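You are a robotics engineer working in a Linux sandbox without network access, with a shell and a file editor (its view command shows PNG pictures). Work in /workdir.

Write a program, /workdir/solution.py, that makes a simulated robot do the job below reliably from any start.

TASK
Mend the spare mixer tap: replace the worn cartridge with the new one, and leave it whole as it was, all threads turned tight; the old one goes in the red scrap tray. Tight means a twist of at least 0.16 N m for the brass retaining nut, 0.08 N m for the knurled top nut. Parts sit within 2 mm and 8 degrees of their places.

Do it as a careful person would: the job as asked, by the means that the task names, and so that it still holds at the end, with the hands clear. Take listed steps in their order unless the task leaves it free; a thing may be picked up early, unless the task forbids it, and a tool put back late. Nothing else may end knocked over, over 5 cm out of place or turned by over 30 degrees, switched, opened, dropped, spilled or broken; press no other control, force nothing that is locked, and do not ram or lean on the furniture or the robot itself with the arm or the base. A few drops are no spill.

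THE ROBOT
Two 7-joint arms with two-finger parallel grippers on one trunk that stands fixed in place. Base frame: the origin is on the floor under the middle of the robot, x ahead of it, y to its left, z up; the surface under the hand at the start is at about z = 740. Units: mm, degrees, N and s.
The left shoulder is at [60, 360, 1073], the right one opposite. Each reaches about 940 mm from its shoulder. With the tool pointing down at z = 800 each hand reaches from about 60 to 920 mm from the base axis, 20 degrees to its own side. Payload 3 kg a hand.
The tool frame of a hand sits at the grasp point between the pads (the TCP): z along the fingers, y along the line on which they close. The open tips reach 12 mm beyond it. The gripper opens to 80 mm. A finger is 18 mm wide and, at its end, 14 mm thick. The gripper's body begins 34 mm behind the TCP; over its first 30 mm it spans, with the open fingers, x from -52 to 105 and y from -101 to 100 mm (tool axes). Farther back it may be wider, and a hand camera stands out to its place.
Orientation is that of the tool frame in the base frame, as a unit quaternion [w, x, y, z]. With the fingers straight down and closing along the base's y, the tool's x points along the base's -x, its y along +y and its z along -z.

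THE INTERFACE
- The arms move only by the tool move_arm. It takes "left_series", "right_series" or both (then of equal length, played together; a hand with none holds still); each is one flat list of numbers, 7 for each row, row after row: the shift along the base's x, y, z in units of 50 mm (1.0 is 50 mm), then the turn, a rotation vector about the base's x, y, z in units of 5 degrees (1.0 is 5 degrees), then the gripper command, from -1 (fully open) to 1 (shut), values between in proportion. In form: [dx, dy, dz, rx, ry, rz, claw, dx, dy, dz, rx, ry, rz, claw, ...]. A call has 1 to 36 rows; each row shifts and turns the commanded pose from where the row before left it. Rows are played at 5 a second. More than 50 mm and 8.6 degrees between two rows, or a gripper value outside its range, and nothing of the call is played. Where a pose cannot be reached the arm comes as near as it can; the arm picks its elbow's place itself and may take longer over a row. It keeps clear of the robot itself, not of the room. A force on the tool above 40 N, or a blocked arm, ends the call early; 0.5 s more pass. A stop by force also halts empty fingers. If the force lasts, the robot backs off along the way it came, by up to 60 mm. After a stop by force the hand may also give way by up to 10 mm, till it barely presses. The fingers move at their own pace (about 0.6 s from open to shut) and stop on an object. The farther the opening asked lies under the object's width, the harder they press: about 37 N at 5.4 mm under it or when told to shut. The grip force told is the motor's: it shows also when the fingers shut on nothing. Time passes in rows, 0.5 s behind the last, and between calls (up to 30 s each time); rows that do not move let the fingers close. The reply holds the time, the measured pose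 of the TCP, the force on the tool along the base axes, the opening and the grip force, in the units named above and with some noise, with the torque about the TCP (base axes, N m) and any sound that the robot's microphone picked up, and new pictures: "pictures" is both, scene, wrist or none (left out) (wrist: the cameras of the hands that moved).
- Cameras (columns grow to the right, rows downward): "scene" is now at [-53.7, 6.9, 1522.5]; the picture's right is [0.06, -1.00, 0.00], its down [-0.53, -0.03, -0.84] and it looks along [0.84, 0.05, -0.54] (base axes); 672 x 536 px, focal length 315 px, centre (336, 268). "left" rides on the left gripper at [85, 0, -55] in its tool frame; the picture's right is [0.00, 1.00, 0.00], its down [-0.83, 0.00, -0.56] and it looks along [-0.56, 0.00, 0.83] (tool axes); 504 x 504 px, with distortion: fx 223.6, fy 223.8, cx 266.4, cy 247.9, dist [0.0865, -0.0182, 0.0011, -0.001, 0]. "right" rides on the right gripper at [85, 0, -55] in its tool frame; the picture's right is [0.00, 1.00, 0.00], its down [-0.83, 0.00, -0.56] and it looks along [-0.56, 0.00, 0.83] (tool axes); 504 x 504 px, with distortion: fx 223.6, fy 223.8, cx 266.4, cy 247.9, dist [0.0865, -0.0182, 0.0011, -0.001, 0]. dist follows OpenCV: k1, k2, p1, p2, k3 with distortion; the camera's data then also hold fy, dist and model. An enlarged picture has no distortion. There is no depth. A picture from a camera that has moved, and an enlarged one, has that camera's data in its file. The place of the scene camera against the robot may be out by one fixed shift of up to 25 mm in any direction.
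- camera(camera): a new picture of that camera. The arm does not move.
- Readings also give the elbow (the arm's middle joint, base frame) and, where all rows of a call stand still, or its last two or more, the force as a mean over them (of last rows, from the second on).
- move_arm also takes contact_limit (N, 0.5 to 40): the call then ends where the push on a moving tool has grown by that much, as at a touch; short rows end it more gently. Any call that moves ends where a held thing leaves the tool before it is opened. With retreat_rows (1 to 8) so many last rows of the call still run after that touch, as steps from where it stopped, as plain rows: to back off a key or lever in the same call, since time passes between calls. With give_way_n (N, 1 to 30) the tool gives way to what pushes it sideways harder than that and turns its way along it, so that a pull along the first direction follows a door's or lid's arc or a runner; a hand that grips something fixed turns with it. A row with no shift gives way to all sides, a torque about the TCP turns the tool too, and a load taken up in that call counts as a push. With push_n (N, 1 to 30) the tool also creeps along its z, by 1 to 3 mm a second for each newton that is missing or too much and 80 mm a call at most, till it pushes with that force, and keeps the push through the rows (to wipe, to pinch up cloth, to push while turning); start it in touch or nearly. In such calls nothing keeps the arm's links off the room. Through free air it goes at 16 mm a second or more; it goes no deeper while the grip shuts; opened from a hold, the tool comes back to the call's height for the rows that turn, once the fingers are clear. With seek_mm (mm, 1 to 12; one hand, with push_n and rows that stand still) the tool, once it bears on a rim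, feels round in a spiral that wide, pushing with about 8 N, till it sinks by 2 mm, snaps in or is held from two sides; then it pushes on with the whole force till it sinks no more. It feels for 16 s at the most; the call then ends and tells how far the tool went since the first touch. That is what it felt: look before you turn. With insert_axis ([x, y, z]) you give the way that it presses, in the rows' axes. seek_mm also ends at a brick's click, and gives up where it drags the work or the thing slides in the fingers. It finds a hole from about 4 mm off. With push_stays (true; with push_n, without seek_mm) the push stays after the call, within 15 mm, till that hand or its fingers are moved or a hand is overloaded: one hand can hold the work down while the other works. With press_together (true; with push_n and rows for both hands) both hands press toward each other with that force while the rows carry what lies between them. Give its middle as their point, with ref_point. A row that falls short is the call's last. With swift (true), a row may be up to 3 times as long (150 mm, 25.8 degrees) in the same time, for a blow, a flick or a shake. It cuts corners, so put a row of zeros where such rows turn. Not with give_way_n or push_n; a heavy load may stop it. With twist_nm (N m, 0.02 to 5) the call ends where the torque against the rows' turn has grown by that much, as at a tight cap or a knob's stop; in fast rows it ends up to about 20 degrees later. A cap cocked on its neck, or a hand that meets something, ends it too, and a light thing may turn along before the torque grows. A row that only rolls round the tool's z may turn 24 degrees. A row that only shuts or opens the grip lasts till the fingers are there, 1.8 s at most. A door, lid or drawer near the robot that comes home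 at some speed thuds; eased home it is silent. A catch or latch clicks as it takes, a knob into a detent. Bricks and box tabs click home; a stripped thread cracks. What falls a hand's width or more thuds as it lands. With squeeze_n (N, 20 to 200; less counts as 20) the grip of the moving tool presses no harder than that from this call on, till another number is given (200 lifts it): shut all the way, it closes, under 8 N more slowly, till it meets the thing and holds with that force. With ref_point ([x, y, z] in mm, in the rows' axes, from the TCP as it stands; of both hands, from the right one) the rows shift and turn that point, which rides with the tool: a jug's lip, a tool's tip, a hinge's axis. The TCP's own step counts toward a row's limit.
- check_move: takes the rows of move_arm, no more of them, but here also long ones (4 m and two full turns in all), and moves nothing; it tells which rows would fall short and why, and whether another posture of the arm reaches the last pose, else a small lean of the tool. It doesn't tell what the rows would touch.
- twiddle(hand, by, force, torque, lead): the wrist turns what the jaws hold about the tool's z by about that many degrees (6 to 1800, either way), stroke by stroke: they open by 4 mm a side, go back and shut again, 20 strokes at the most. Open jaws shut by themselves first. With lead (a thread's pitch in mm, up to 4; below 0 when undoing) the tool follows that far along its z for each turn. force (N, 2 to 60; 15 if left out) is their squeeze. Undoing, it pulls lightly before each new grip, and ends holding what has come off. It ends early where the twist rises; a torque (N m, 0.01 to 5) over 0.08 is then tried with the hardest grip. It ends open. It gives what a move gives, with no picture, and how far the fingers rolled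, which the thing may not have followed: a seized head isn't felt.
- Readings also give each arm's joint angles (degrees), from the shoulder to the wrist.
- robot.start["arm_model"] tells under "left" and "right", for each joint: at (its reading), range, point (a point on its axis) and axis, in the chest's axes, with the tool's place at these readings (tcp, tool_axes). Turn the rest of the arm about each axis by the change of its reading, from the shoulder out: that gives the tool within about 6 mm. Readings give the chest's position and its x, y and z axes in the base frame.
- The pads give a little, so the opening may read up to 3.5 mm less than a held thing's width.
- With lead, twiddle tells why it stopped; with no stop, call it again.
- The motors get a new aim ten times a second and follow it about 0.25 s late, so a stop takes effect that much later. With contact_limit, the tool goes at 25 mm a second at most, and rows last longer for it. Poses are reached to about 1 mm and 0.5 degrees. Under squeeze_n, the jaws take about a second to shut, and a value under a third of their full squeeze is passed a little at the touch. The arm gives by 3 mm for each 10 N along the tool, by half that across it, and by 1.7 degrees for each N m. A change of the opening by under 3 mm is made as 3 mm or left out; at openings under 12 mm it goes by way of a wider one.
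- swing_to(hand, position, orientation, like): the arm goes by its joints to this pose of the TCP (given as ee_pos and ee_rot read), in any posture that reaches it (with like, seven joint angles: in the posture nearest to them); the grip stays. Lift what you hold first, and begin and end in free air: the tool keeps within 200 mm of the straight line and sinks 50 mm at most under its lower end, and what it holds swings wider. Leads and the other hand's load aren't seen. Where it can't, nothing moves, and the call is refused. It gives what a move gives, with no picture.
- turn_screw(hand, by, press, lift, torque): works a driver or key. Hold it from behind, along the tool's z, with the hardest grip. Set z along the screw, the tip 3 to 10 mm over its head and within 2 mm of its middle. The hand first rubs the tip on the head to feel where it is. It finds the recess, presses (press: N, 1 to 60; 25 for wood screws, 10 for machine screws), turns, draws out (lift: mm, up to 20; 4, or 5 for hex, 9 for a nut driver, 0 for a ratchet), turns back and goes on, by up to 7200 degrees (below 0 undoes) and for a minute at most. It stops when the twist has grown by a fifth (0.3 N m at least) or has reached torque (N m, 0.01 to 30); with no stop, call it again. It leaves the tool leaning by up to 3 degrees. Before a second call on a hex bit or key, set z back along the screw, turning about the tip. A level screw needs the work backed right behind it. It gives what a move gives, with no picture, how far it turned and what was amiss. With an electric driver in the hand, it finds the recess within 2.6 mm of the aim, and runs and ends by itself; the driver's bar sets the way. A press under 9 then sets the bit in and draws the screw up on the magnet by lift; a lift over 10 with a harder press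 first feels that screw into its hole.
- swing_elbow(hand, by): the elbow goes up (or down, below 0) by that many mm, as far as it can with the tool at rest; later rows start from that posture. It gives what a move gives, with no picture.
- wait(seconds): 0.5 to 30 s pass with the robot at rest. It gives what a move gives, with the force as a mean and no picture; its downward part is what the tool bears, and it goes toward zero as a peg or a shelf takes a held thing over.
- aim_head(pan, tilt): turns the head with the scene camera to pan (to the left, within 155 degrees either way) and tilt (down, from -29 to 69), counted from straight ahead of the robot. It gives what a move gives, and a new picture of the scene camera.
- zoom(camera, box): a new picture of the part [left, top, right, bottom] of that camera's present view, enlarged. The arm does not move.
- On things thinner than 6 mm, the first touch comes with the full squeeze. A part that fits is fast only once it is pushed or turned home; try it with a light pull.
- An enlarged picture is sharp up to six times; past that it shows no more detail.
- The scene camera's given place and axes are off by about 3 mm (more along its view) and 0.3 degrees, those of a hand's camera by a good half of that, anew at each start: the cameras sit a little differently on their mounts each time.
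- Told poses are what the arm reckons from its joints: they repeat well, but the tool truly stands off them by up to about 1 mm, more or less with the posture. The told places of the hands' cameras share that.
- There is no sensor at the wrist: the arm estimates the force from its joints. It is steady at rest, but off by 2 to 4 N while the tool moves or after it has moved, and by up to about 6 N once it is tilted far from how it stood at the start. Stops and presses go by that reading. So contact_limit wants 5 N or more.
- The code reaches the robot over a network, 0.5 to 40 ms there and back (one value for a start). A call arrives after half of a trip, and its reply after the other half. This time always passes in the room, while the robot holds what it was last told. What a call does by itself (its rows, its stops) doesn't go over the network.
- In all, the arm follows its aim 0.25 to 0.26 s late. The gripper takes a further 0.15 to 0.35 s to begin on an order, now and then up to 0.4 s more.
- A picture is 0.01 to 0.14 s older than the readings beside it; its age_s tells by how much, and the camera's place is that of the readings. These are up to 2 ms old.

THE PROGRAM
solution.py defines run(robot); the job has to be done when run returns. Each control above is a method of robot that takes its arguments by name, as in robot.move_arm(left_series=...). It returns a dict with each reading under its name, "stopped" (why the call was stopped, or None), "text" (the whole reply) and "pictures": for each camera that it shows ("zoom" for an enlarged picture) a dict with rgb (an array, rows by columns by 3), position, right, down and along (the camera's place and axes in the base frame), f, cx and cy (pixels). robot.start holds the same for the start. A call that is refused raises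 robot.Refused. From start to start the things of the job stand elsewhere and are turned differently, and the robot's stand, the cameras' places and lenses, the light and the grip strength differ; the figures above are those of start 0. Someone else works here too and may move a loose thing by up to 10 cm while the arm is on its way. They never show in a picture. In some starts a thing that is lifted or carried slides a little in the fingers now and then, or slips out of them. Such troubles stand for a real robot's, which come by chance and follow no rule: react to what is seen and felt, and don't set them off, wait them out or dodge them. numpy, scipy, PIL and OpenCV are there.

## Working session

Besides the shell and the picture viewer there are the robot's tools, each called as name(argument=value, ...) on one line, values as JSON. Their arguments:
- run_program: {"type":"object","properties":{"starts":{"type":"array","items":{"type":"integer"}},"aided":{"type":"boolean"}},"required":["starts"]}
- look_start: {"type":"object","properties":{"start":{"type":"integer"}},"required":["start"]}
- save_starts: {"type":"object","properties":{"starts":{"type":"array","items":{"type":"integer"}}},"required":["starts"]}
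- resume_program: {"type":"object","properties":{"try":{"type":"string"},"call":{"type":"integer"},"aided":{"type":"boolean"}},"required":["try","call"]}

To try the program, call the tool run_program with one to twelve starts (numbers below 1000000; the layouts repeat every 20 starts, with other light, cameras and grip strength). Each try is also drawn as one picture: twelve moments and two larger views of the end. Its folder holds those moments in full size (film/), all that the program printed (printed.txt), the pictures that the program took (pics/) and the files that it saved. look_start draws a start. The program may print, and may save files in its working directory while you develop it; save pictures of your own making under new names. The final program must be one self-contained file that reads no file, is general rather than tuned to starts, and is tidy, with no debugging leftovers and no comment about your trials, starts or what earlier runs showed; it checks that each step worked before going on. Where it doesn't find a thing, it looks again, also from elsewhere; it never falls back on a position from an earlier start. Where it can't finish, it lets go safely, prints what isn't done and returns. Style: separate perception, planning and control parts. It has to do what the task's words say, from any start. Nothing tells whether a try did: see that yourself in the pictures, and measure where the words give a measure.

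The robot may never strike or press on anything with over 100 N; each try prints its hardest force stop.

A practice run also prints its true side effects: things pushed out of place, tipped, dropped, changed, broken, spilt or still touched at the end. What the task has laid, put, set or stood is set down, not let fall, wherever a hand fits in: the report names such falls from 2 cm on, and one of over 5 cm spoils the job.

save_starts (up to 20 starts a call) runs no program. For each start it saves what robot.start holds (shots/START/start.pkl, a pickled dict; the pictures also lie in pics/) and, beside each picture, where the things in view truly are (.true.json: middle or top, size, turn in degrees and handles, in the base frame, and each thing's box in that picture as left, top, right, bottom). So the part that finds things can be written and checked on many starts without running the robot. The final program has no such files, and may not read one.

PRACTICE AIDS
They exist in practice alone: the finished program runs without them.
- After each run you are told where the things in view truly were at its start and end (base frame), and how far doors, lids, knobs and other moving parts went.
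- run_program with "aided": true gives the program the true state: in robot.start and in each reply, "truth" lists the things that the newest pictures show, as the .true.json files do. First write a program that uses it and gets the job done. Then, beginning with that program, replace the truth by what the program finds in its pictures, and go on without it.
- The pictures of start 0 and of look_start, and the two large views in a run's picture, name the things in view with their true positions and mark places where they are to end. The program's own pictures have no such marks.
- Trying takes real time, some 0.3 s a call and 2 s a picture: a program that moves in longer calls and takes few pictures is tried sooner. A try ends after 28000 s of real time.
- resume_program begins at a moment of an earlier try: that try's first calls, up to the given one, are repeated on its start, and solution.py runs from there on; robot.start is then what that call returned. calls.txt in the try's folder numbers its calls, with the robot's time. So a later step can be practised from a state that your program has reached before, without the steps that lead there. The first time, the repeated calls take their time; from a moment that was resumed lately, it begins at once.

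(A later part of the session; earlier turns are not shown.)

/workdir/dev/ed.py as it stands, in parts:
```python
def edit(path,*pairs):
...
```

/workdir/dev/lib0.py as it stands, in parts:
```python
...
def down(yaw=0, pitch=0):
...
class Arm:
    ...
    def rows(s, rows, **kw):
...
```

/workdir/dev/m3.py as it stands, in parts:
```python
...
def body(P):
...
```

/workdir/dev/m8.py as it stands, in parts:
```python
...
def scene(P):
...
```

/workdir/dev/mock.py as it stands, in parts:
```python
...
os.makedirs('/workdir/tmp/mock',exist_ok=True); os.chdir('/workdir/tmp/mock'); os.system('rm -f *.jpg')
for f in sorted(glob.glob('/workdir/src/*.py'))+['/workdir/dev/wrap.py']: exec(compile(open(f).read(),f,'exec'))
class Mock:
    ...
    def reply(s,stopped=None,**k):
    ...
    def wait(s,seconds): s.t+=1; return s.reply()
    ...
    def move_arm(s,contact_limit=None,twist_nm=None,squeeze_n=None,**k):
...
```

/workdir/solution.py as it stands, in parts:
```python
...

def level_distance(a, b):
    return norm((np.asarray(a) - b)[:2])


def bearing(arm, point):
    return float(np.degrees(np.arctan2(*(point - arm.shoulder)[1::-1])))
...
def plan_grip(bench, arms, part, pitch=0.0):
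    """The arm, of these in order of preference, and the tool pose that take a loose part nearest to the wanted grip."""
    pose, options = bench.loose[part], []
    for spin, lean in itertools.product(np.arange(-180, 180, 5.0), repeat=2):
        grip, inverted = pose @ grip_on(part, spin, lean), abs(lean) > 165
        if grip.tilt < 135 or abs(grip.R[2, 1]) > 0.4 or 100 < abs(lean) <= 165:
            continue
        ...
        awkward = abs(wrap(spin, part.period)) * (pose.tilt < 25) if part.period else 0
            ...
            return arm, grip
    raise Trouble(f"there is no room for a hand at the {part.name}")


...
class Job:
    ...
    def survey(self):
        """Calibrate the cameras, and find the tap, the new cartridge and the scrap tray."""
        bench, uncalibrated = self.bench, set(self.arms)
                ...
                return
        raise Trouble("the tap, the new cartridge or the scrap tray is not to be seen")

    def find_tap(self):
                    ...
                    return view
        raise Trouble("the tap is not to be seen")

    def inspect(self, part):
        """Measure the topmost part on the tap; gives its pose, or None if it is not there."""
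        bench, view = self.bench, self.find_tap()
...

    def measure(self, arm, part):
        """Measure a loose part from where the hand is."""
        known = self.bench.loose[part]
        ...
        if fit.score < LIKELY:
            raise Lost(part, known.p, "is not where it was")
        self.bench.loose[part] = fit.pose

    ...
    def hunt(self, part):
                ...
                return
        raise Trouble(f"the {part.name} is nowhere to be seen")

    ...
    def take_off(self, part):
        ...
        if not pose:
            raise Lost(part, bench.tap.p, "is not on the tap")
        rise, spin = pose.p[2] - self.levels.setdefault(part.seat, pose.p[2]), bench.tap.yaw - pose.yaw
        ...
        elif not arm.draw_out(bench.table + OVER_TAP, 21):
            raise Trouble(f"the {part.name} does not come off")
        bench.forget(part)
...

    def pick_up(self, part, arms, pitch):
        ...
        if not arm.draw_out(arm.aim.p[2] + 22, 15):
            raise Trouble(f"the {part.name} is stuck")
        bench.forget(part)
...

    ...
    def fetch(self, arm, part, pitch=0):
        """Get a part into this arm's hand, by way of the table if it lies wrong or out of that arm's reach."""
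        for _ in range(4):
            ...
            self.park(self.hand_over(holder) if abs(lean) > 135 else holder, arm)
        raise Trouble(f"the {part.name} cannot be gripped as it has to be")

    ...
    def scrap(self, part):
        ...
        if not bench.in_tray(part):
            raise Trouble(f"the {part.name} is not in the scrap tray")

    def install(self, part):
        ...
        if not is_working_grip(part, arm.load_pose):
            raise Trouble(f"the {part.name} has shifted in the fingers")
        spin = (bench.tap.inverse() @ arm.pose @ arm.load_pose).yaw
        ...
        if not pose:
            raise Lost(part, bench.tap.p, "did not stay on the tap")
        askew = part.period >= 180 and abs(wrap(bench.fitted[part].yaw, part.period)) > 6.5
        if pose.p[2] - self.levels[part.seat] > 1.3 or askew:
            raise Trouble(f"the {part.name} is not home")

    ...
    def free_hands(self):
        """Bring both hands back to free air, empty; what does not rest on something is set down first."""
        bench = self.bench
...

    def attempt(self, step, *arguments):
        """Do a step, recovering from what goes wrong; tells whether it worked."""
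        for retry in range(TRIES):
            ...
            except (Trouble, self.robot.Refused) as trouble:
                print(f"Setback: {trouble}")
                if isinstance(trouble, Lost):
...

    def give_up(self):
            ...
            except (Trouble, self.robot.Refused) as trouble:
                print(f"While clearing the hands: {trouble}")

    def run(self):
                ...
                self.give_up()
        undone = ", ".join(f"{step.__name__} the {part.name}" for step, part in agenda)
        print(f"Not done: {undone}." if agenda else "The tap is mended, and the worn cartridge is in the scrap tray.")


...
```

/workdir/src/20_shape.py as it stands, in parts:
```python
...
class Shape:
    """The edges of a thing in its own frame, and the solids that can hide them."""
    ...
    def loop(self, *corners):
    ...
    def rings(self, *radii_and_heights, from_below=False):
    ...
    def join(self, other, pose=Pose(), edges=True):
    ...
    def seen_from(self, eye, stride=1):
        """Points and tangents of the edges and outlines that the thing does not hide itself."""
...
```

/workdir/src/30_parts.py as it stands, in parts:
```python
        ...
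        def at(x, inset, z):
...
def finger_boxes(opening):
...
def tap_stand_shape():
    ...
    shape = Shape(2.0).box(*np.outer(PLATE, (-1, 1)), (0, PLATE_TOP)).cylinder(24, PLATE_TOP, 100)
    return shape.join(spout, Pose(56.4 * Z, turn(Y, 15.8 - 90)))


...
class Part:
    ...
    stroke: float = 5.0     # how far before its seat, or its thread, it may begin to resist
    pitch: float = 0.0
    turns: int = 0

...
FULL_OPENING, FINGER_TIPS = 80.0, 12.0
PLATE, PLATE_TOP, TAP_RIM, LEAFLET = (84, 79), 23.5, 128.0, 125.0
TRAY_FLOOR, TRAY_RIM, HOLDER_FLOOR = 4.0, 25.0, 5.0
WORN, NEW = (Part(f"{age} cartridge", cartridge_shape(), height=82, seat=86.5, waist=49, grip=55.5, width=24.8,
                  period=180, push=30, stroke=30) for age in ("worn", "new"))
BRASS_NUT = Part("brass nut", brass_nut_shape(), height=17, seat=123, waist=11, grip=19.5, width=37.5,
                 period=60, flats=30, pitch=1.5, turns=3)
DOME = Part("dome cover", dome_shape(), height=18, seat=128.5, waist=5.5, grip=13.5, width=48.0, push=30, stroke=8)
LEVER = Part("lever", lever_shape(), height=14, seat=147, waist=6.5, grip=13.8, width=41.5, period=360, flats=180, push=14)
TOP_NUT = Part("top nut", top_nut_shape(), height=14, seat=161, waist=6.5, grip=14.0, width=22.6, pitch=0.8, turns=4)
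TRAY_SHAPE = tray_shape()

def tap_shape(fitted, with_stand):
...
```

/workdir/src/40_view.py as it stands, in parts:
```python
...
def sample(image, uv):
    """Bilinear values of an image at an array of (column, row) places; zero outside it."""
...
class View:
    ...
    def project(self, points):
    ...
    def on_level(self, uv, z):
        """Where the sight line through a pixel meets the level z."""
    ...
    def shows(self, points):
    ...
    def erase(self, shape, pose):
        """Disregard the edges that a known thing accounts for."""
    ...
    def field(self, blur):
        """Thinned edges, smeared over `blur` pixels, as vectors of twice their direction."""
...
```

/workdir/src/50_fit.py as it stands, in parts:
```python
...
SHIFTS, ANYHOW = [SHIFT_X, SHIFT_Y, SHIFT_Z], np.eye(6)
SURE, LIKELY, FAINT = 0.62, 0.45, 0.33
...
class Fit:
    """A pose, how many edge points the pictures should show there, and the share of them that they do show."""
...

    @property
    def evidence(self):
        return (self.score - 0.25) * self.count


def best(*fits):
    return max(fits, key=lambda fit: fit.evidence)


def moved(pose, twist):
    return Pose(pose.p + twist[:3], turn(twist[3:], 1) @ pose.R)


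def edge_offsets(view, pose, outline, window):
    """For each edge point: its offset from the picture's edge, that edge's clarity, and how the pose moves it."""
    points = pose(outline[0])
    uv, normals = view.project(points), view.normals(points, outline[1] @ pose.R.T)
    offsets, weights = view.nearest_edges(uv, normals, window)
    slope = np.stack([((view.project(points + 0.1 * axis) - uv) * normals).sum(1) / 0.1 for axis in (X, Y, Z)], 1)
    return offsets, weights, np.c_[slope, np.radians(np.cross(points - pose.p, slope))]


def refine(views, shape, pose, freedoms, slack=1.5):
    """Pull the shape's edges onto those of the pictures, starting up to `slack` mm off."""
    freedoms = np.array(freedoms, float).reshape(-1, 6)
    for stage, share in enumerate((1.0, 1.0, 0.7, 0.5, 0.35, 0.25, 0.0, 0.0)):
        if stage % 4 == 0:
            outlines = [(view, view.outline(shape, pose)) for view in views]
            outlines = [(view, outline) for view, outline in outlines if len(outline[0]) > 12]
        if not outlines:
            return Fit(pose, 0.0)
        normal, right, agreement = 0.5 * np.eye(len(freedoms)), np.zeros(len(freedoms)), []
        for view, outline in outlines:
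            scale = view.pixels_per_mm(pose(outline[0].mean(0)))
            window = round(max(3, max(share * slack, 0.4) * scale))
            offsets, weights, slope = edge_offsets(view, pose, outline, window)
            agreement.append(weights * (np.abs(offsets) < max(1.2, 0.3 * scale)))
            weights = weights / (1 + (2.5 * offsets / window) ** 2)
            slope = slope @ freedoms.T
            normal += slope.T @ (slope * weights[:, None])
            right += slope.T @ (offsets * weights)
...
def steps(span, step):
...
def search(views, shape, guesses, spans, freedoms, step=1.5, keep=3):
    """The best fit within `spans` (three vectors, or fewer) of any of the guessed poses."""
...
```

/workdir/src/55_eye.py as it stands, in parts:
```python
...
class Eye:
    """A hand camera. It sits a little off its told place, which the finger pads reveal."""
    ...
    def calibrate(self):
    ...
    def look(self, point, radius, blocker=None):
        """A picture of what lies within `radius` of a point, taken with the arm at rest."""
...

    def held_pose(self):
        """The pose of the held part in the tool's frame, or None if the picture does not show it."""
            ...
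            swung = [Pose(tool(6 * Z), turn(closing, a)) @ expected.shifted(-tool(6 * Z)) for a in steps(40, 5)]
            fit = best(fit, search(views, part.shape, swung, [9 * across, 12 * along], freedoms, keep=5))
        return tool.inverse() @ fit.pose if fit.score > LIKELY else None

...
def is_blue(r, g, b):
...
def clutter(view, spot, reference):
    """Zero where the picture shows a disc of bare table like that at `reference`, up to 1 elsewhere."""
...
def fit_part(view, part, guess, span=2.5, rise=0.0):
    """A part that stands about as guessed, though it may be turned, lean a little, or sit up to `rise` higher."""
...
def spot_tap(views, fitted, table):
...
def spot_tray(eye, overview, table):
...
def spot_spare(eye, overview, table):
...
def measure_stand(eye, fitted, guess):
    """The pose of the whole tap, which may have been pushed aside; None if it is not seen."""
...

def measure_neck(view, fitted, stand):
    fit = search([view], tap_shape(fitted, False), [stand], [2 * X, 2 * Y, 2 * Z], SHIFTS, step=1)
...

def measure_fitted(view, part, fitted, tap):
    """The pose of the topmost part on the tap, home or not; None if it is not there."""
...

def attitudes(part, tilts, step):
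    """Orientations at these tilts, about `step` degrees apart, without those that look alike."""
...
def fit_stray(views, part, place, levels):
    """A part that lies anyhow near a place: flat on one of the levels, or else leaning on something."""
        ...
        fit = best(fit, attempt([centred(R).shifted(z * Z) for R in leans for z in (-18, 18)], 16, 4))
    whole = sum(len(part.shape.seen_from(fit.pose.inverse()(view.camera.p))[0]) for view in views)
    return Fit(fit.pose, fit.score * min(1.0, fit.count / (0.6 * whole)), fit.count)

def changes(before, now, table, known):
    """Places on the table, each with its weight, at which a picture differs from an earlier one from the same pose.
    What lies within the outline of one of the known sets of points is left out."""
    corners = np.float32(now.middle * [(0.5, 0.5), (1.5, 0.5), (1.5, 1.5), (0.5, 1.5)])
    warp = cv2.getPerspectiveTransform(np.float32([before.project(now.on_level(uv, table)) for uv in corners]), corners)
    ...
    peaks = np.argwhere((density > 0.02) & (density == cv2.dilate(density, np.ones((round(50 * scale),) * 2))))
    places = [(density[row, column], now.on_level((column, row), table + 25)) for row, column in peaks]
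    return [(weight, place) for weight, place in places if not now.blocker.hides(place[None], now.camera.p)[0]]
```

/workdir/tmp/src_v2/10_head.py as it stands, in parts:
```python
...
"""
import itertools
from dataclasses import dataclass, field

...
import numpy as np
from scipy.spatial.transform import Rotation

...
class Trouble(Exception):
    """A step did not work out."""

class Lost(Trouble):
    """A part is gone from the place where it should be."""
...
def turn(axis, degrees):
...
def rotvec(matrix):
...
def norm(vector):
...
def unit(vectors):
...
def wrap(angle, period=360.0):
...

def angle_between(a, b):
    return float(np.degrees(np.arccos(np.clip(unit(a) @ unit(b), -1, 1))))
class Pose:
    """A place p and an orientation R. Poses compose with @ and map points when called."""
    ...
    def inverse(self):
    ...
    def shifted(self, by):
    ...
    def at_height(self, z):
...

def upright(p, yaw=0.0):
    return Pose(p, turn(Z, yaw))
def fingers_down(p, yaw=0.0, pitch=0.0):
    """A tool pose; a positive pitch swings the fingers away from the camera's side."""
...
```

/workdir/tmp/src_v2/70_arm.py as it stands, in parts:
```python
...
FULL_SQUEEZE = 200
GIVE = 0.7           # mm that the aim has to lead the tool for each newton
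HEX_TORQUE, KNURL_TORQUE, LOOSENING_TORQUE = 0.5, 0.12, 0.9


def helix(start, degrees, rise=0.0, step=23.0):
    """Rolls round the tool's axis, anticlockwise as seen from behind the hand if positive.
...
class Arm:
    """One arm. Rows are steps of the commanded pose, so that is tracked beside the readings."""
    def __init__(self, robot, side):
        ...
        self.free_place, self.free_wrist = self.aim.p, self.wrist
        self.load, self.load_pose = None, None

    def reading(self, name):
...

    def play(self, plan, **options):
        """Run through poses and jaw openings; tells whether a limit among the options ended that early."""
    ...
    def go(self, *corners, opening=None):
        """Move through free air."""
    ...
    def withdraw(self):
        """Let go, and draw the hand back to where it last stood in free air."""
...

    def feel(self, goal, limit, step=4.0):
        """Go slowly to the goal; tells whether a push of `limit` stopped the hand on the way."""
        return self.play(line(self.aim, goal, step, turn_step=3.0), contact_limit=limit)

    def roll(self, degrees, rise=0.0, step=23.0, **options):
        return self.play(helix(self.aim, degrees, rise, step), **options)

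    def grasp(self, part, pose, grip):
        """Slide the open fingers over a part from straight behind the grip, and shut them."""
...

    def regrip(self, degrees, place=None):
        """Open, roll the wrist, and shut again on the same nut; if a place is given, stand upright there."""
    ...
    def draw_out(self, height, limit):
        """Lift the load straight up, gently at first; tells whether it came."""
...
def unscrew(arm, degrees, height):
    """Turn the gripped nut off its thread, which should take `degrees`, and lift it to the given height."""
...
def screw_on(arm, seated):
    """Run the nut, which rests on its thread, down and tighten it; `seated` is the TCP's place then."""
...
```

```bash
cd /workdir && python3 - <<'E'
import json,glob,re,numpy as np,collections
t=json.load(open(glob.glob('shots/1/pics/*scene.true.json')[0]))
for x in (t if isinstance(t,list) else t.get('things',t)): print(x)
np.set_printoptions(precision=2,suppress=True)
D=collections.defaultdict(list)
for s in range(10):
    step='';rows=[]
    for l in open(f'runs/026_start{s}/log.txt'):
        m=re.match(r'> (remove|scrap|install) (.*)',l)
        if m: step=m[1][:3]+' '+m[2].strip()[:5]; k=0
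        m=re.match(r'\s+#(\d+) measure_(stand|neck)\S+ score (\S+) \[([^\]]*)\] yaw (\S+)',l)
        if m:
            if m[2]=='stand': k+=1
            rows.append((step+str(min(k,2)),m[2],float(m[3]),np.array(m[4].split()+[m[5]],float)))
    ref=np.median([r[3] for r in rows if r[1]=='neck' and r[2]>.75],0)
    for r in rows: D[r[0],r[1]].append(np.r_[r[3]-ref,r[2]])
for k,v in D.items(): v=np.array(v); print(k,len(v),'mean',v.mean(0),'sd',v.std(0),'max',abs(v[:,:4]).max(0))
E
grep -h 'fit_part<measure' runs/026_start[1367]/log.txt | cut -c1-120 | head -40
```

```text
{'name': 'spare mixer tap', 'centre': [723.0, 177.0, 799.0], 'size': [160.0, 192.0, 128.0], 'yaw': -83.0, 'tilt': 0, 'foot_top_z': [735.0, 863.0], 'box': [281, 250, 330, 295]}
{'name': 'new cartridge', 'centre': [703.0, 431.0, 781.0], 'size': [35.0, 35.0, 82.0], 'yaw': -87.0, 'tilt': 0, 'foot_top_z': [740.0, 822.0], 'box': [226, 260, 238, 279]}
{'name': 'tap lever', 'centre': [702.0, 174.0, 892.0], 'size': [42.0, 106.0, 23.0], 'yaw': -83.0, 'tilt': 2, 'foot_top_z': [879.0, 905.0], 'box': [298, 238, 311, 258]}
{'name': 'dome cover', 'centre': [734.0, 178.0, 872.0], 'size': [49.0, 49.0, 18.0], 'yaw': -83.0, 'tilt': 0, 'foot_top_z': [863.0, 881.0], 'box': [297, 244, 312, 254]}
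{'name': 'knurled top nut', 'centre': [734.0, 178.0, 902.0], 'size': [23.0, 23.0, 14.0], 'yaw': -83.0, 'tilt': 0, 'foot_top_z': [896.0, 909.0], 'box': [300, 236, 308, 243]}
{'name': 'red scrap tray', 'top': [751.0, -114.0, 739.0], 'size': [150.0, 120.0], 'yaw': -81.0}
{'name': 'scrap tray', 'centre': [751.0, -114.0, 747.0], 'size': [160.0, 130.0, 25.0], 'yaw': -81.0, 'tilt': 0, 'foot_top_z': [735.0, 760.0], 'box': [367, 262, 419, 294]}
{'name': 'spares tray', 'centre': [703.0, 431.0, 744.0], 'size': [140.0, 110.0, 18.0], 'yaw': -87.0, 'tilt': 0, 'foot_top_z': [735.0, 753.0], 'box': [209, 266, 257, 291]}
('rem top n1', 'stand') 10 mean [-0.33  0.04 -0.12  0.13  0.74] sd [0.22 0.12 0.24 0.18 0.02] max [0.74 0.3  0.63 0.4 ]
('rem top n1', 'neck') 10 mean [-0.22  0.03 -0.21  0.13  0.77] sd [0.18 0.12 0.19 0.18 0.02] max [0.68 0.28 0.57 0.4 ]
('rem lever1', 'stand') 10 mean [-0.32  0.   -0.44  0.08  0.63] sd [0.3  0.13 0.45 0.19 0.04] max [0.8  0.22 1.06 0.5 ]
('rem lever2', 'stand') 4 mean [-0.49  0.1  -0.1   0.05  0.6 ] sd [0.23 0.16 0.59 0.17 0.02] max [0.81 0.24 1.05 0.3 ]
('rem lever2', 'neck') 4 mean [-0.39  0.12  0.61  0.07  0.56] sd [0.22 0.14 0.43 0.15 0.02] max [0.7  0.31 1.13 0.3 ]
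('rem dome 1', 'stand') 10 mean [-0.12  0.06 -0.38  0.02  0.78] sd [0.26 0.14 0.28 0.13 0.04] max [0.45 0.23 0.74 0.3 ]
('rem dome 1', 'neck') 10 mean [ 0.1   0.02 -0.58  0.02  0.81] sd [0.19 0.12 0.18 0.13 0.06] max [0.38 0.24 0.96 0.3 ]
('rem brass1', 'stand') 10 mean [-0.16  0.07 -0.08 -0.    0.8 ] sd [0.26 0.09 0.34 0.15 0.02] max [0.56 0.22 0.64 0.4 ]
('rem brass1', 'neck') 10 mean [-0.12  0.04 -0.05 -0.    0.84] sd [0.19 0.07 0.18 0.15 0.04] max [0.48 0.19 0.39 0.4 ]
('scr worn 1', 'stand') 10 mean [-0.17  0.06  0.15 -0.01  0.76] sd [0.36 0.14 0.37 0.09 0.04] max [0.79 0.38 0.71 0.2 ]
('scr worn 1', 'neck') 10 mean [-0.09  0.02  0.13 -0.01  0.81] sd [0.18 0.12 0.15 0.09 0.07] max [0.49 0.27 0.44 0.2 ]
('ins new c1', 'stand') 26 mean [-0.03 -0.04 -0.11 -0.01  0.71] sd [0.18 0.14 0.38 0.1  0.13] max [0.42 0.25 0.91 0.3 ]
('ins new c1', 'neck') 19 mean [ 0.02 -0.05  0.08  0.    0.84] sd [0.15 0.13 0.21 0.09 0.11] max [0.33 0.29 0.58 0.3 ]
('ins new c2', 'stand') 26 mean [-0.09 -0.03  0.08 -0.06  0.67] sd [0.2  0.15 0.41 0.11 0.11] max [0.5  0.32 0.99 0.3 ]
('ins new c2', 'neck') 25 mean [ 0.09 -0.07  0.11 -0.06  0.72] sd [0.25 0.16 0.2  0.11 0.2 ] max [1.08 0.43 0.46 0.3 ]
('ins brass1', 'stand') 7 mean [-0.07  0.02  0.3  -0.07  0.74] sd [0.32 0.09 0.29 0.17 0.03] max [0.54 0.16 0.75 0.4 ]
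('ins brass1', 'neck') 7 mean [ 0.29 -0.05 -0.14 -0.07  0.83] sd [0.31 0.11 0.3  0.17 0.09] max [0.94 0.19 0.83 0.4 ]
('ins brass2', 'stand') 7 mean [-0.01 -0.01 -0.06  0.04  0.76] sd [0.21 0.11 0.37 0.15 0.02] max [0.3  0.17 0.75 0.4 ]
('ins brass2', 'neck') 7 mean [ 0.03 -0.05  0.02  0.04  0.78] sd [0.14 0.1  0.13 0.15 0.03] max [0.23 0.17 0.2  0.4 ]
('ins dome 1', 'stand') 7 mean [-0.06 -0.02  0.12 -0.01  0.77] sd [0.27 0.16 0.26 0.1  0.03] max [0.44 0.33 0.49 0.2 ]
('ins dome 1', 'neck') 7 mean [ 0.08 -0.05 -0.01 -0.01  0.83] sd [0.14 0.18 0.11 0.1  0.03] max [0.33 0.4  0.18 0.2 ]
('ins dome 2', 'stand') 7 mean [-0.2   0.05 -0.16 -0.01  0.74] sd [0.33 0.19 0.3  0.06 0.04] max [0.59 0.41 0.7  0.1 ]
('ins dome 2', 'neck') 7 mean [ 0.26  0.   -0.51 -0.01  0.75] sd [0.22 0.19 0.22 0.06 0.06] max [0.69 0.38 0.88 0.1 ]
('ins lever1', 'stand') 12 mean [-0.33  0.06 -1.03  0.12  0.82] sd [0.54 0.32 0.21 0.15 0.04] max [1.83 0.55 1.31 0.3 ]
('ins lever1', 'neck') 12 mean [ 1.44 -0.94 -3.5   0.12  0.65] sd [2.26 0.81 2.89 0.15 0.25] max [5.44 2.3  8.38 0.3 ]
('ins lever2', 'stand') 8 mean [-0.28 -0.12 -0.36  0.14  0.64] sd [0.45 0.13 0.46 0.15 0.03] max [0.83 0.22 1.19 0.3 ]
('ins lever2', 'neck') 6 mean [ 0.02 -0.15  0.63  0.15  0.57] sd [0.31 0.16 1.01 0.17 0.03] max [0.5  0.27 1.84 0.3 ]
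('ins top n1', 'stand') 5 mean [-0.14 -0.1  -0.06  0.1   0.75] sd [0.33 0.09 0.77 0.14 0.06] max [0.5  0.24 0.94 0.3 ]
('ins top n1', 'neck') 5 mean [-0.03 -0.14 -0.15  0.1   0.83] sd [0.29 0.11 0.95 0.14 0.03] max [0.39 0.29 1.26 0.3 ]
('ins top n2', 'stand') 8 mean [-0.19 -0.05  0.18  0.05  0.61] sd [0.46 0.08 0.38 0.19 0.03] max [0.75 0.17 0.69 0.3 ]
('ins top n2', 'neck') 5 mean [ 0.2  -0.06 -0.24 -0.    0.64] sd [0.34 0.1  0.35 0.2  0.05] max [0.72 0.22 0.83 0.3 ]
('rem lever1', 'neck') 6 mean [-0.2  -0.05  1.37  0.09  0.59] sd [0.19 0.07 0.33 0.21 0.03] max [0.5  0.14 1.85 0.5 ]
    #112 fit_part<measure score 0.75 [557.62 -24.38 734.03] yaw 6.8 tilt 0.0 (1 guesses 0.1s)
    #132 fit_part<measure score 0.77 [ 750.53 -114.42  738.87] yaw 6.5 tilt 0.0 (1 guesses 0.1s)
    #136 fit_part<measure score 0.78 [703.06 431.98 739.57] yaw 3.3 tilt 0.0 (1 guesses 0.1s)
    #158 fit_part<measure score 0.84 [512.39 348.47 735.38] yaw 7.4 tilt 0.0 (1 guesses 0.1s)
    #192 fit_part<measure score 0.87 [539.29 125.59 734.06] yaw 6.7 tilt 0.0 (1 guesses 0.1s)
    #214 fit_part<measure score 0.91 [523.68 260.14 734.51] yaw 6.7 tilt 0.0 (1 guesses 0.1s)
    #238 fit_part<measure score 0.93 [524.39 260.38 734.71] yaw 8.0 tilt 0.0 (1 guesses 0.1s)
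    #260 fit_part<measure score 0.87 [547.55  50.67 733.79] yaw 7.1 tilt 0.0 (1 guesses 0.1s)
    #112 fit_part<measure score 0.73 [541.07  -1.9  735.37] yaw -1.5 tilt 0.0 (1 guesses 0.1s)
    #132 fit_part<measure score 0.82 [ 748.46 -120.68  740.49] yaw -0.9 tilt 0.0 (1 guesses 0.1s)
    #136 fit_part<measure score 0.81 [747.11 452.6  741.1 ] yaw 0.6 tilt 0.0 (1 guesses 0.1s)
    #158 fit_part<measure score 0.85 [545.73 238.56 736.39] yaw -0.4 tilt 0.0 (1 guesses 0.1s)
    #192 fit_part<measure score 0.90 [547.87 393.78 735.59] yaw -1.6 tilt 0.0 (1 guesses 0.1s)
    #214 fit_part<measure score 0.93 [543.29  88.46 735.84] yaw 0.5 tilt 0.0 (1 guesses 0.1s)
    #236 fit_part<measure score 0.92 [545.37 312.39 735.08] yaw -0.7 tilt 0.0 (1 guesses 0.1s)
    #112 fit_part<measure score 0.76 [552.29  15.92 737.31] yaw -1.1 tilt 0.0 (1 guesses 0.1s)
    #132 fit_part<measure score 0.84 [ 777.17 -212.1   741.41] yaw -0.3 tilt 0.0 (1 guesses 0.1s)
    #136 fit_part<measure score 0.80 [754.   346.34 742.68] yaw 5.9 tilt 0.0 (1 guesses 0.1s)
    #158 fit_part<measure score 0.90 [553.96 376.13 737.81] yaw 0.2 tilt 0.0 (1 guesses 0.1s)
    #192 fit_part<measure score 0.84 [552.59 103.36 737.11] yaw -0.3 tilt 0.0 (1 guesses 0.1s)
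    #214 fit_part<measure score 0.93 [553.42 255.77 737.38] yaw -0.4 tilt 0.0 (1 guesses 0.1s)
    #236 fit_part<measure score 0.89 [552.68 181.03 736.41] yaw -0.2 tilt 0.0 (1 guesses 0.1s)
    #112 fit_part<measure score 0.63 [480.13 -91.45 745.97] yaw -1.6 tilt 0.0 (1 guesses 0.1s)
    #132 fit_part<measure score 0.80 [ 697.66 -193.06  750.37] yaw -1.0 tilt 0.0 (1 guesses 0.1s)
    #136 fit_part<measure score 0.81 [692.07 387.35 750.9 ] yaw 3.2 tilt 0.0 (1 guesses 0.1s)
    #180 fit_part<measure score 0.89 [484.64 132.89 746.36] yaw -0.6 tilt 0.0 (1 guesses 0.1s)
    #214 fit_part<measure score 0.95 [488.18 290.24 745.59] yaw -1.0 tilt 0.0 (1 guesses 0.1s)
    #236 fit_part<measure score 0.92 [480.82  -0.33 745.78] yaw -0.8 tilt 0.0 (1 guesses 0.1s)
    #258 fit_part<measure score 0.87 [486.73 208.88 744.64] yaw -2.2 tilt 0.0 (1 guesses 0.1s)
```

```bash
cd /workdir && python3 - <<'E'
import re,numpy as np,collections
np.set_printoptions(precision=2,suppress=True,linewidth=200)
D=collections.defaultdict(list)
seat={'top nut':161,'lever':147,'dome cover':128.5,'brass nut':123,'worn cartridge':86.5,'new cartridge':86.5}
for s in range(10):
    L=open(f'runs/026_start{s}/log.txt').read().split('\n')
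    N=[(float(m[1]),np.array(m[2].split(),float)) for l in L for m in [re.match(r'\s+#\d+ measure_neck\S+ score (\S+) \[([^\]]*)\]',l)] if m]
    ref=np.median([p for sc,p in N if sc>.75],0); best=None
    for l in L:
        m=re.match(r'> (remove|scrap|install|take_off) ',l)
        if m: step=m[1]
        m=re.match(r'\s+#(\d+) fit_part<<genexpr> score (\S+) \[([^\]]*)\]',l)
        if m and (best is None or float(m[2])>best[0]): best=float(m[2]),np.array(m[3].split(),float)
        m=re.match(r'\s+= seat (.*) \[.*yaw (\S+)',l)
        if m and best:
            d=best[1]-ref-[0,0,seat[m[1]]]; D[m[1],step].append([*d,d[2]+d[0]*(259-seat[m[1]]-(50 if 'cart' in m[1] else 10))/85,float(m[2])]); best=None; step='after'
for k,v in D.items():
    v=np.array(v); print(k); print('  x',v[:,0]);print('  z',v[:,2]);print('  slid',v[:,3]);print('  yaw',v[:,4])
E
grep -h -B1 'slipped' runs/026_start*/log.txt | cut -c1-330 | grep -v '^--' | head; grep -h 'check_move' runs/0*/log.txt | head -5 | cut -c1-260
```

```text
('top nut', 'take_off')
  x [-0.2   0.    0.    0.21 -0.4  -0.23 -0.17  0.17  0.82  0.11]
  z [-0.38 -0.47 -0.68 -0.29  0.14 -0.1  -0.25 -0.55 -1.14 -0.74]
  slid [-0.59 -0.47 -0.68 -0.08 -0.27 -0.34 -0.43 -0.37 -0.3  -0.63]
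  yaw [-0.  -0.3  0.   0.1  0.1  0.1  0.1  0.  -0.1  0. ]
('lever', 'take_off')
  x [-0.21  0.09  0.36  0.28  0.2   0.44  0.33  0.35  0.78  0.36]
  z [0.68 0.42 0.5  0.46 0.99 1.17 0.94 0.57 0.45 0.48]
  slid [0.43 0.53 0.93 0.8  1.23 1.7  1.33 0.99 1.4  0.91]
  yaw [-2.3 -2.3 -1.2 -0.3 -0.  -0.9 -1.   0.4 -3.4 -0.3]
('dome cover', 'take_off')
  x [-0.14  0.26  0.31  0.12  0.54  0.43  0.4   0.12  0.48 -0.07]
  z [-0.54 -0.85 -0.9  -0.68 -1.05 -0.37 -0.96 -0.61 -0.88 -1.11]
  slid [-0.74 -0.48 -0.47 -0.51 -0.28  0.24 -0.4  -0.44 -0.2  -1.21]
  yaw [ 0.2  0.   0.3  0.2 -0.2 -0.1 -0.7 -0.1  0.  -0. ]
('brass nut', 'take_off')
  x [-0.69 -0.59 -0.05 -0.13 -0.15 -0.26 -0.23 -0.22 -0.12 -0.38]
  z [ 0.06  0.15  0.16  0.37 -0.25  0.45  0.23 -0.05  0.11 -0.06]
  slid [-0.96 -0.72  0.08  0.16 -0.47  0.06 -0.12 -0.38 -0.07 -0.62]
  yaw [ 0.3 -0.1  0.2  0.3  0.2  0.2  0.1 -0.5  0.2  0.1]
('worn cartridge', 'take_off')
  x [-0.86  0.06  0.05 -0.05 -0.04  0.05 -0.5  -0.14 -0.23 -0.04]
  z [ 0.69 -0.28 -0.39  0.04 -0.17 -0.11  0.38  0.04  0.   -0.26]
  slid [-0.55 -0.19 -0.32 -0.04 -0.23 -0.04 -0.34 -0.16 -0.32 -0.32]
  yaw [ 0.  -0.4  0.   0.2  0.3  0.1  0.1 -0.1 -2.2  0.2]
('new cartridge', 'install')
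  x [-0.05  0.68  0.26 -0.02]
  z [0.94 0.69 1.01 1.53]
  slid [0.87 1.67 1.39 1.5 ]
  yaw [1.2 0.8 1.2 1.7]
('brass nut', 'install')
  x [-0.09  0.05 -0.12 -0.29 -0.17 -0.07 -0.01]
  z [ 0.24  0.12  0.28 -0.07  0.25 -0.22  0.19]
  slid [ 0.11  0.19  0.09 -0.5  -0.01 -0.32  0.17]
  yaw [-1.3 -0.7 -1.3 -1.2 -2.3 -2.  -0.7]
('dome cover', 'install')
  x [0.19 0.51 0.21 0.68 0.33 0.12 0.4 ]
  z [-0.34 -0.85 -0.56 -0.73 -0.63 -0.64 -0.75]
  slid [-0.07 -0.13 -0.27  0.23 -0.17 -0.47 -0.17]
  yaw [-0.3 -0.2  0.1 -0.   0.1  0.2  0.3]
('lever', 'install')
  x [0.17 0.95 0.74 0.71 0.3  0.82]
  z [1.47 0.53 0.93 1.   0.12 0.79]
  slid [1.67 1.67 1.81 1.85 0.48 1.77]
  yaw [-0.4 -0.5 -0.4 -0.3 -0.5 -0.3]
('top nut', 'install')
  x [ 0.44  0.4  -0.5   0.34  0.07]
  z [-0.52 -0.37  0.49 -0.42 -0.  ]
  slid [-0.06  0.04 -0.03 -0.07  0.06]
  yaw [ 0.  -0.2  0.3  0.2  0.1]
('new cartridge', 'take_off')
  x [-0.5  -0.36  0.11 -0.16  0.55  0.62  0.63  0.49  0.62  0.7   0.37]
  z [25.43 25.37 25.22 25.16 25.44  1.39  1.25  1.37  1.13  1.51  0.86]
  slid [24.71 24.85 25.38 24.93 26.23  2.28  2.17  2.08  2.02  2.52  1.39]
  yaw [ 0.7  1.6  0.5 -2.9 -5.4 -2.5 -1.6  0.2  0.7  0.9 -0.1]
('new cartridge', 'after')
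  x [0.36 0.36 1.  ]
  z [1.23 2.21 0.56]
  slid [1.75 2.73 2.  ]
  yaw [1.5 0.7 0.4]
  221 move l n15  t 413.2 [647.4 298.6 931.3] yaw -3.4 tilt 0.4 q7 2.1 F [0.9, -0.4, 1.1] Tz 0.25 w 0.0 g 29.1 ['stopped in row 7 (left hand): the held thing left the tool; the commanded pose is now the measured one']
! find_tap  the lever slipped out of the fingers
  238 move l n16  t 427.5 [810.1 134.8 953. ] yaw -2.2 tilt 0.2 q7 15.1 F [0.6, 1.9, -0.7] Tz 0.08 w 8.0 g 33.8 
! find_tap  the new cartridge slipped out of the fingers
  49 move l n14  t 94.5 [614.1  48.6 852.3] yaw -5.5 tilt 0.2 q7 25.4 F [-0.6, -0.8, 0.8] Tz -0.15 w 0.0 g 22.3 ['heard: thud', 'stopped in row 11 (left hand): the held thing left the tool; the commanded pose is now the measured one']
! set_down left  the lever slipped out of the fingers
  338 move l n23  t 580.6 [675.2  74.  924. ] yaw -96.0 tilt 0.3 q7 -60.7 F [-0.1, 0.4, 2.3] Tz -0.13 w 31.4 g 0.1 ['heard: thud', 'stopped in row 12 (left hand): the held thing left the tool; the commanded pose is now the measured one']
! find_tap  the lever slipped out of the fingers
  462 move l n14  t 787.5 [613.6  49.  767.7] yaw -5.2 tilt 4.4 q7 37.1 F [-1.0, 1.6, 3.0] Tz -0.14 w 32.2 g 0.0 
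! set_down left  the lever slipped out of the fingers
1 check_move every row is in reach
2 check_move left hand would fall short: row 1, 2 (row 1: joint 1, 7 at its end (1 is at the shoulder); short by 44.0 mm and 33.0 degrees; no clear posture reaches the last pose from here; it does with the tool tu
3 check_move left hand would fall short: row 2 (row 2: the arm would meet the other arm; short by 247.0 mm and 0.0 degrees; no clear posture reaches the last pose from here)
```

```bash
cd /workdir && cat > src/60_plan.py <<'E'


# ======================================================================== planning: the room that things take

TABLE_GUESS = 740.0


def sheet(x, y, z, spacing=8.0):
    return np.array(list(itertools.product(steps(x, spacing), steps(y, spacing), [z])))


def tube(radius, low, high):
    return Shape(6.0).rings(*[(radius, z) for z in np.linspace(low, high, 16)]).points


def rim(x, y, z):
    return Shape(4.0).loop((x, y, z), (-x, y, z), (-x, -y, z), (x, -y, z)).points


TAP_POINTS = np.vstack([sheet(*PLATE, PLATE_TOP), tube(24, PLATE_TOP, TAP_RIM), SPOUT(tube(12, 26, 108))])
LEAFLET_POINTS = (Pose(LEAFLET * X, turn(Y, -55)) @ Pose(160 * X))(sheet(160, 200, 0, 14))


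@dataclass
class Bench:
    """What is known of the things on the table. A part that is carried is in none of the tables."""
    tap: Pose = None
    tray: Pose = None
    holder: Pose = None
    fitted: dict = field(default_factory=lambda: dict(ASSEMBLED))     # part -> pose in the tap's frame
    loose: dict = field(default_factory=dict)       # part -> pose in the base frame
    lost: dict = field(default_factory=dict)        # part -> where it was last
    strays: set = field(default_factory=set)        # loose parts that were lost and have just been found
    taken: list = field(default_factory=list)       # places where something unknown was in the way
    overviews: list = field(default_factory=list)

    @property
    def table(self):
        return self.tap.p[2] if self.tap else TABLE_GUESS

    def forget(self, part):
        for table in (self.fitted, self.loose, self.lost):
            table.pop(part, None)

    def in_tray(self, part, margin=0.0):
        room = np.add((72, 56, 50), margin)
        return part in self.loose and (np.abs(self.tray.inverse()(self.loose[part](part.centroid))) < room).all()

    def is_in_the_way(self, part):
        return self.in_tray(part, 40) or level_distance(self.loose[part].p, self.tap.p) < 130

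    def points(self, without=None):
        """Points on the outside of everything that stands on the table."""
        poses = {**{part: self.tap @ pose for part, pose in self.fitted.items()}, **self.loose}
        return np.vstack([self.tap(TAP_POINTS), self.tap(LEAFLET_POINTS), self.tray(TRAY_SHAPE.points),
                          self.holder.at_height(self.table)(rim(54, 69, 18)),
                          *(pose(part.shape.points[::3]) for part, pose in poses.items() if part is not without)])

    def heights(self, points, margin):
        """For each point, the top of the highest thing within `margin` of it as seen from above."""
        def cells(places):
            return tuple(np.clip(places[:, :2] / 4 + (0, 250), 0, 499).astype(int).T)
        things, relief = self.points(), np.full((500, 500), self.table)
        np.maximum.at(relief, cells(things), things[:, 2])
        return cv2.dilate(relief, cv2.getStructuringElement(cv2.MORPH_ELLIPSE, (margin // 4 * 2 + 1,) * 2))[cells(points)]

    def expected_changes(self):
        """Sets of points on the parts where they stood at first, and where they have been put since."""
        first = [(part, self.tap @ pose) for part, pose in ASSEMBLED.items()] + [(NEW, self.holder)]
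        return [pose(part.shape.points) for part, pose in (*first, *self.loose.items())]


def hand_boxes(opening):
    """The fingers, the gripper's body, its camera and the wrist, in the tool's frame."""
    return np.array([*finger_boxes(opening), ((-24, 24), (-101, 101), (-90, -34)), ((-52, 0), (-30, 30), (-90, -45)),
                     ((0, 109), (-22, 22), (-90, -60)), ((-55, 55), (-55, 55), (-280, -90))])


@functools.cache
def hand_points(opening):
    shape = Shape(8.0)
    for box in hand_boxes(opening):
        shape.box(*box)
    return shape.points


def hull(arm):
    points = hand_points(round(arm.width))
    return np.vstack([points, arm.load_pose(arm.load.shape.points[::5])]) if arm.load else points


def has_room(tool, opening, things, floor):
    """Whether the hand can come straight along its axis to this pose. The fingertips may go down to the floor."""
    points, boxes = hand_points(opening), hand_boxes(opening)
    if (tool(points)[:, 2] < floor + np.where(points[:, 2] > 0, -1.5, 3)).any():
        return False
    low, high = boxes[..., 0] - (1.5, 2.5, np.inf), np.minimum(boxes[..., 1] + (1.5, 2.5, 2.5), (np.inf, np.inf, FINGER_TIPS - 1.5))
    local = tool.inverse()(things)[:, None]
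    return not ((local > low) & (local < high)).all(-1).any()


# ======================================================================== planning: paths and viewpoints

WRIST, REACH = -210 * Z, 797.0      # the wrist in the tool's frame, and how far it gets from the shoulder
OVER_TAP = 204.0                    # height of the TCP over the tap's foot at which every held part clears the tap
HOVER = 28.0


def bearing(arm, point):
    return float(np.degrees(np.arctan2(*(point - arm.shoulder)[1::-1])))


def overreach(arm, pose):
    return max(0.0, norm(pose(WRIST) - arm.shoulder) - REACH)


def within_reach(arm, pose):
    """The pose, drawn toward the shoulder as far as need be."""
    while overreach(arm, pose):
        pose = pose.shifted(10 * unit((arm.shoulder - pose.p) * [1, 1, 0]))
    return pose


def line(start, end, step, turn_step=8.0):
    twist = twist_between(start, end)
    count = int(np.ceil(max(norm(twist[:3]) / step, norm(twist[3:]) / turn_step) - 1e-3))
    return [moved(start, twist * (k + 1) / count) for k in range(count)]


def way_out(bench, arm, pose):
    """A leaning hand's pose, drawn back till nothing stands over it. A load is kept low meanwhile."""
    if pose.tilt > 170:
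        return pose
    back = unit(-pose.R[:, 2] * (1, 1, 0.25 if arm.load else 1))
    points = pose(hull(arm)) + np.outer(np.arange(0, 130, 10), back)[:, None]
    covered = (points[..., 2] < bench.heights(np.vstack(points), 4).reshape(len(points), -1)).any(1)
    return pose.shifted(10 * np.argmin([*covered[:-1], False]) * back)


def plan_route(bench, arm, goal):
    """Corners of a path that goes out, up, over everything, and down. On a long way it allows for a part
    that stands where none is known, and a wide turn goes by way of straight ahead."""
    start, end = way_out(bench, arm, arm.aim), way_out(bench, arm, goal)
    corners = [start, end]
    if abs(end.yaw - start.yaw) > 150:
        corners.insert(1, fingers_down((start.p + end.p) / 2, (start.yaw + end.yaw) / 2))
    way = [start] + [pose for a, b in zip(corners, corners[1:]) for pose in line(a, b, 15)]
    points = np.vstack([pose.at_height(0)(hull(arm)) for pose in way])
    floor = np.maximum(bench.heights(points, 16), bench.table + NEW.height * (level_distance(start.p, end.p) > 60))
    height = 10 + (floor - points[:, 2]).max()
    return [start, *(corner.at_height(max(height, corner.p[2])) for corner in corners), end, goal]


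def rest_pose(arm):
    return fingers_down([420, arm.sign * 420, 1090])


def survey_poses(arm):
    return [fingers_down([x, arm.sign * y, z], pitch=pitch) for x, y, z, pitch in
            ((660, 250, 1120, 10), (600, 420, 1100, 15), (700, 180, 1150, 25), (560, 250, 1100, 0))]


def lookout_poses(bench, arm):
    """Poses from which an arm sees its side of the tap and of the table before it."""
    return [within_reach(arm, bench.tap @ fingers_down([x, arm.sign * y, 380], pitch=pitch))
            for x, y, pitch in ((-260, 170, -25), (-120, 200, -10))]


def close_viewpoints(bench, place):
    """Two poses from which a place is seen from either side, and from above if it is behind the tap."""
    x, y, _ = bench.tap.inverse()(place)
    return [bench.tap @ fingers_down([min(x + np.clip(x + 30, 0, 80), LEAFLET + 20), y + aside, OVER_TAP + 10])
            for aside in (60, -60)]


def places_to_search(bench, sightings, last):
    """Where a lost part may lie: where the pictures have changed most, and then where they show little."""
    places = []
    while sightings and len(places) < 4:
        groups = [[s for s in sightings if level_distance(s[1], place) < 45] for _, place in sightings]
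        weights, members = zip(*max(groups, key=lambda group: sum(weight ** 2 for weight, _ in group)))
        places.append(np.average(members, 0, np.square(weights)))
        sightings = [s for s in sightings if not any(s[1] is member for member in members)]
    hidden = [last, bench.holder.p, *(pose.p for pose in bench.loose.values()), *bench.tap(45 * np.array([X, -X, Y, -Y]))]
    hidden.sort(key=lambda place: level_distance(place, last))
    return places + [np.r_[place[:2], bench.table + 35] for place in hidden[:4]]


# ======================================================================== planning: grips and resting places

STEEPEST = 55.0      # the hand's greatest pitch when it puts something down


@dataclass
class Grip:
    """A tool pose for taking a part that stands at `target`, and the jaws' opening on the way there."""
    part: Part
    target: Pose
    tool: Pose
    opening: float

    def standoff(self, gap):
        """The tool pose straight behind the grip from which the fingertips are `gap` short of the part."""
        points = self.tool.inverse()(self.target(self.part.shape.points))
        return self.tool @ Pose((points[np.abs(points[:, 0]) < 30, 2].min() - FINGER_TIPS - gap) * Z)


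def grip_on(part, target, spin=0.0, lean=0.0, depth=None, slack=20.0):
    """A grip across the part's waist, which lies `depth` beyond the TCP. Without these figures: the working grip."""
    depth = part.grip - part.waist if depth is None else depth
    return Grip(part, target, target @ fingers_down(part.waist * Z, spin, lean) @ Pose(-depth * Z), part.width + slack)


def grip_angles(load_pose):
    """The spin and the lean of the grip in which a part is held."""
    return load_pose.inverse().yaw, float(np.degrees(np.arctan2(-load_pose.R[0, 2], -load_pose.R[2, 2])))


def rest_pitch(part, lean):
    """The hand's pitch at which a part held at this lean stands upright, or else lies on its side or its head."""
    if part in (WORN, NEW):
        return lean - 90 * np.sign(lean) * (abs(lean) > (45 if part is WORN else STEEPEST + 10))
    return wrap(lean, 180) if abs(lean) > 100 else lean


def stagger(part):
    """The angle between the closing lines of two hands that hold a part from either end."""
    return min(90.0, 2 * np.degrees(np.arctan2(18, part.width)) + 24)


def has_working_grip(arm):
    part, (spin, lean) = arm.load, grip_angles(arm.load_pose)
    across, _, along = arm.load_pose(part.grip * Z)
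    return (abs(lean) < 7 and abs(across) < 4 and -2.5 < along < 4 and abs(arm.width - part.width) < 2.5
            and (not part.period or abs(wrap(spin, part.period)) < 15))


def can_hand_over(arm):
    spin, lean = grip_angles(arm.load_pose)
    return abs(lean) > 160 and (arm.load is not LEVER or abs(wrap(spin - stagger(LEVER) / 2, 180)) < 12)


def grip_cost(bench, part, spin, lean, pitch):
    """How ill a grip suits, where one is wanted that puts the part down at `pitch`; infinite if it cannot work."""
    target, inverted = bench.loose[part], abs(lean) > 100
    tool = target @ fingers_down(0 * Z, spin, lean)
    if (tool.tilt < 105 or abs(tool.R[2, 1]) > 0.5 or (inverted and part in (WORN, NEW))
            or (part is LEVER and abs(wrap(spin, 180)) > 36)):
        return np.inf
    misfit = wrap(spin - stagger(part) / 2, 180) / 4 if inverted and part is LEVER else wrap(spin, part.flats)
    awkward = min(30, abs(wrap(spin, part.period))) if part.period and target.tilt < 25 else 0
    return (abs(rest_pitch(part, lean) - pitch) + 80 * (part is not WORN and rest_pitch(part, lean) != lean)
            + 0.3 * max(0, wrap(lean, 180) - 35) + (180 - tool.tilt) ** 2 / 70 + 200 * abs(tool.R[2, 1])
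            + 10 * abs(misfit) + awkward + 0.1 * abs(wrap(tool.yaw - bench.tap.yaw)))


def plan_grips(bench, arms, part, pitch=0.0):
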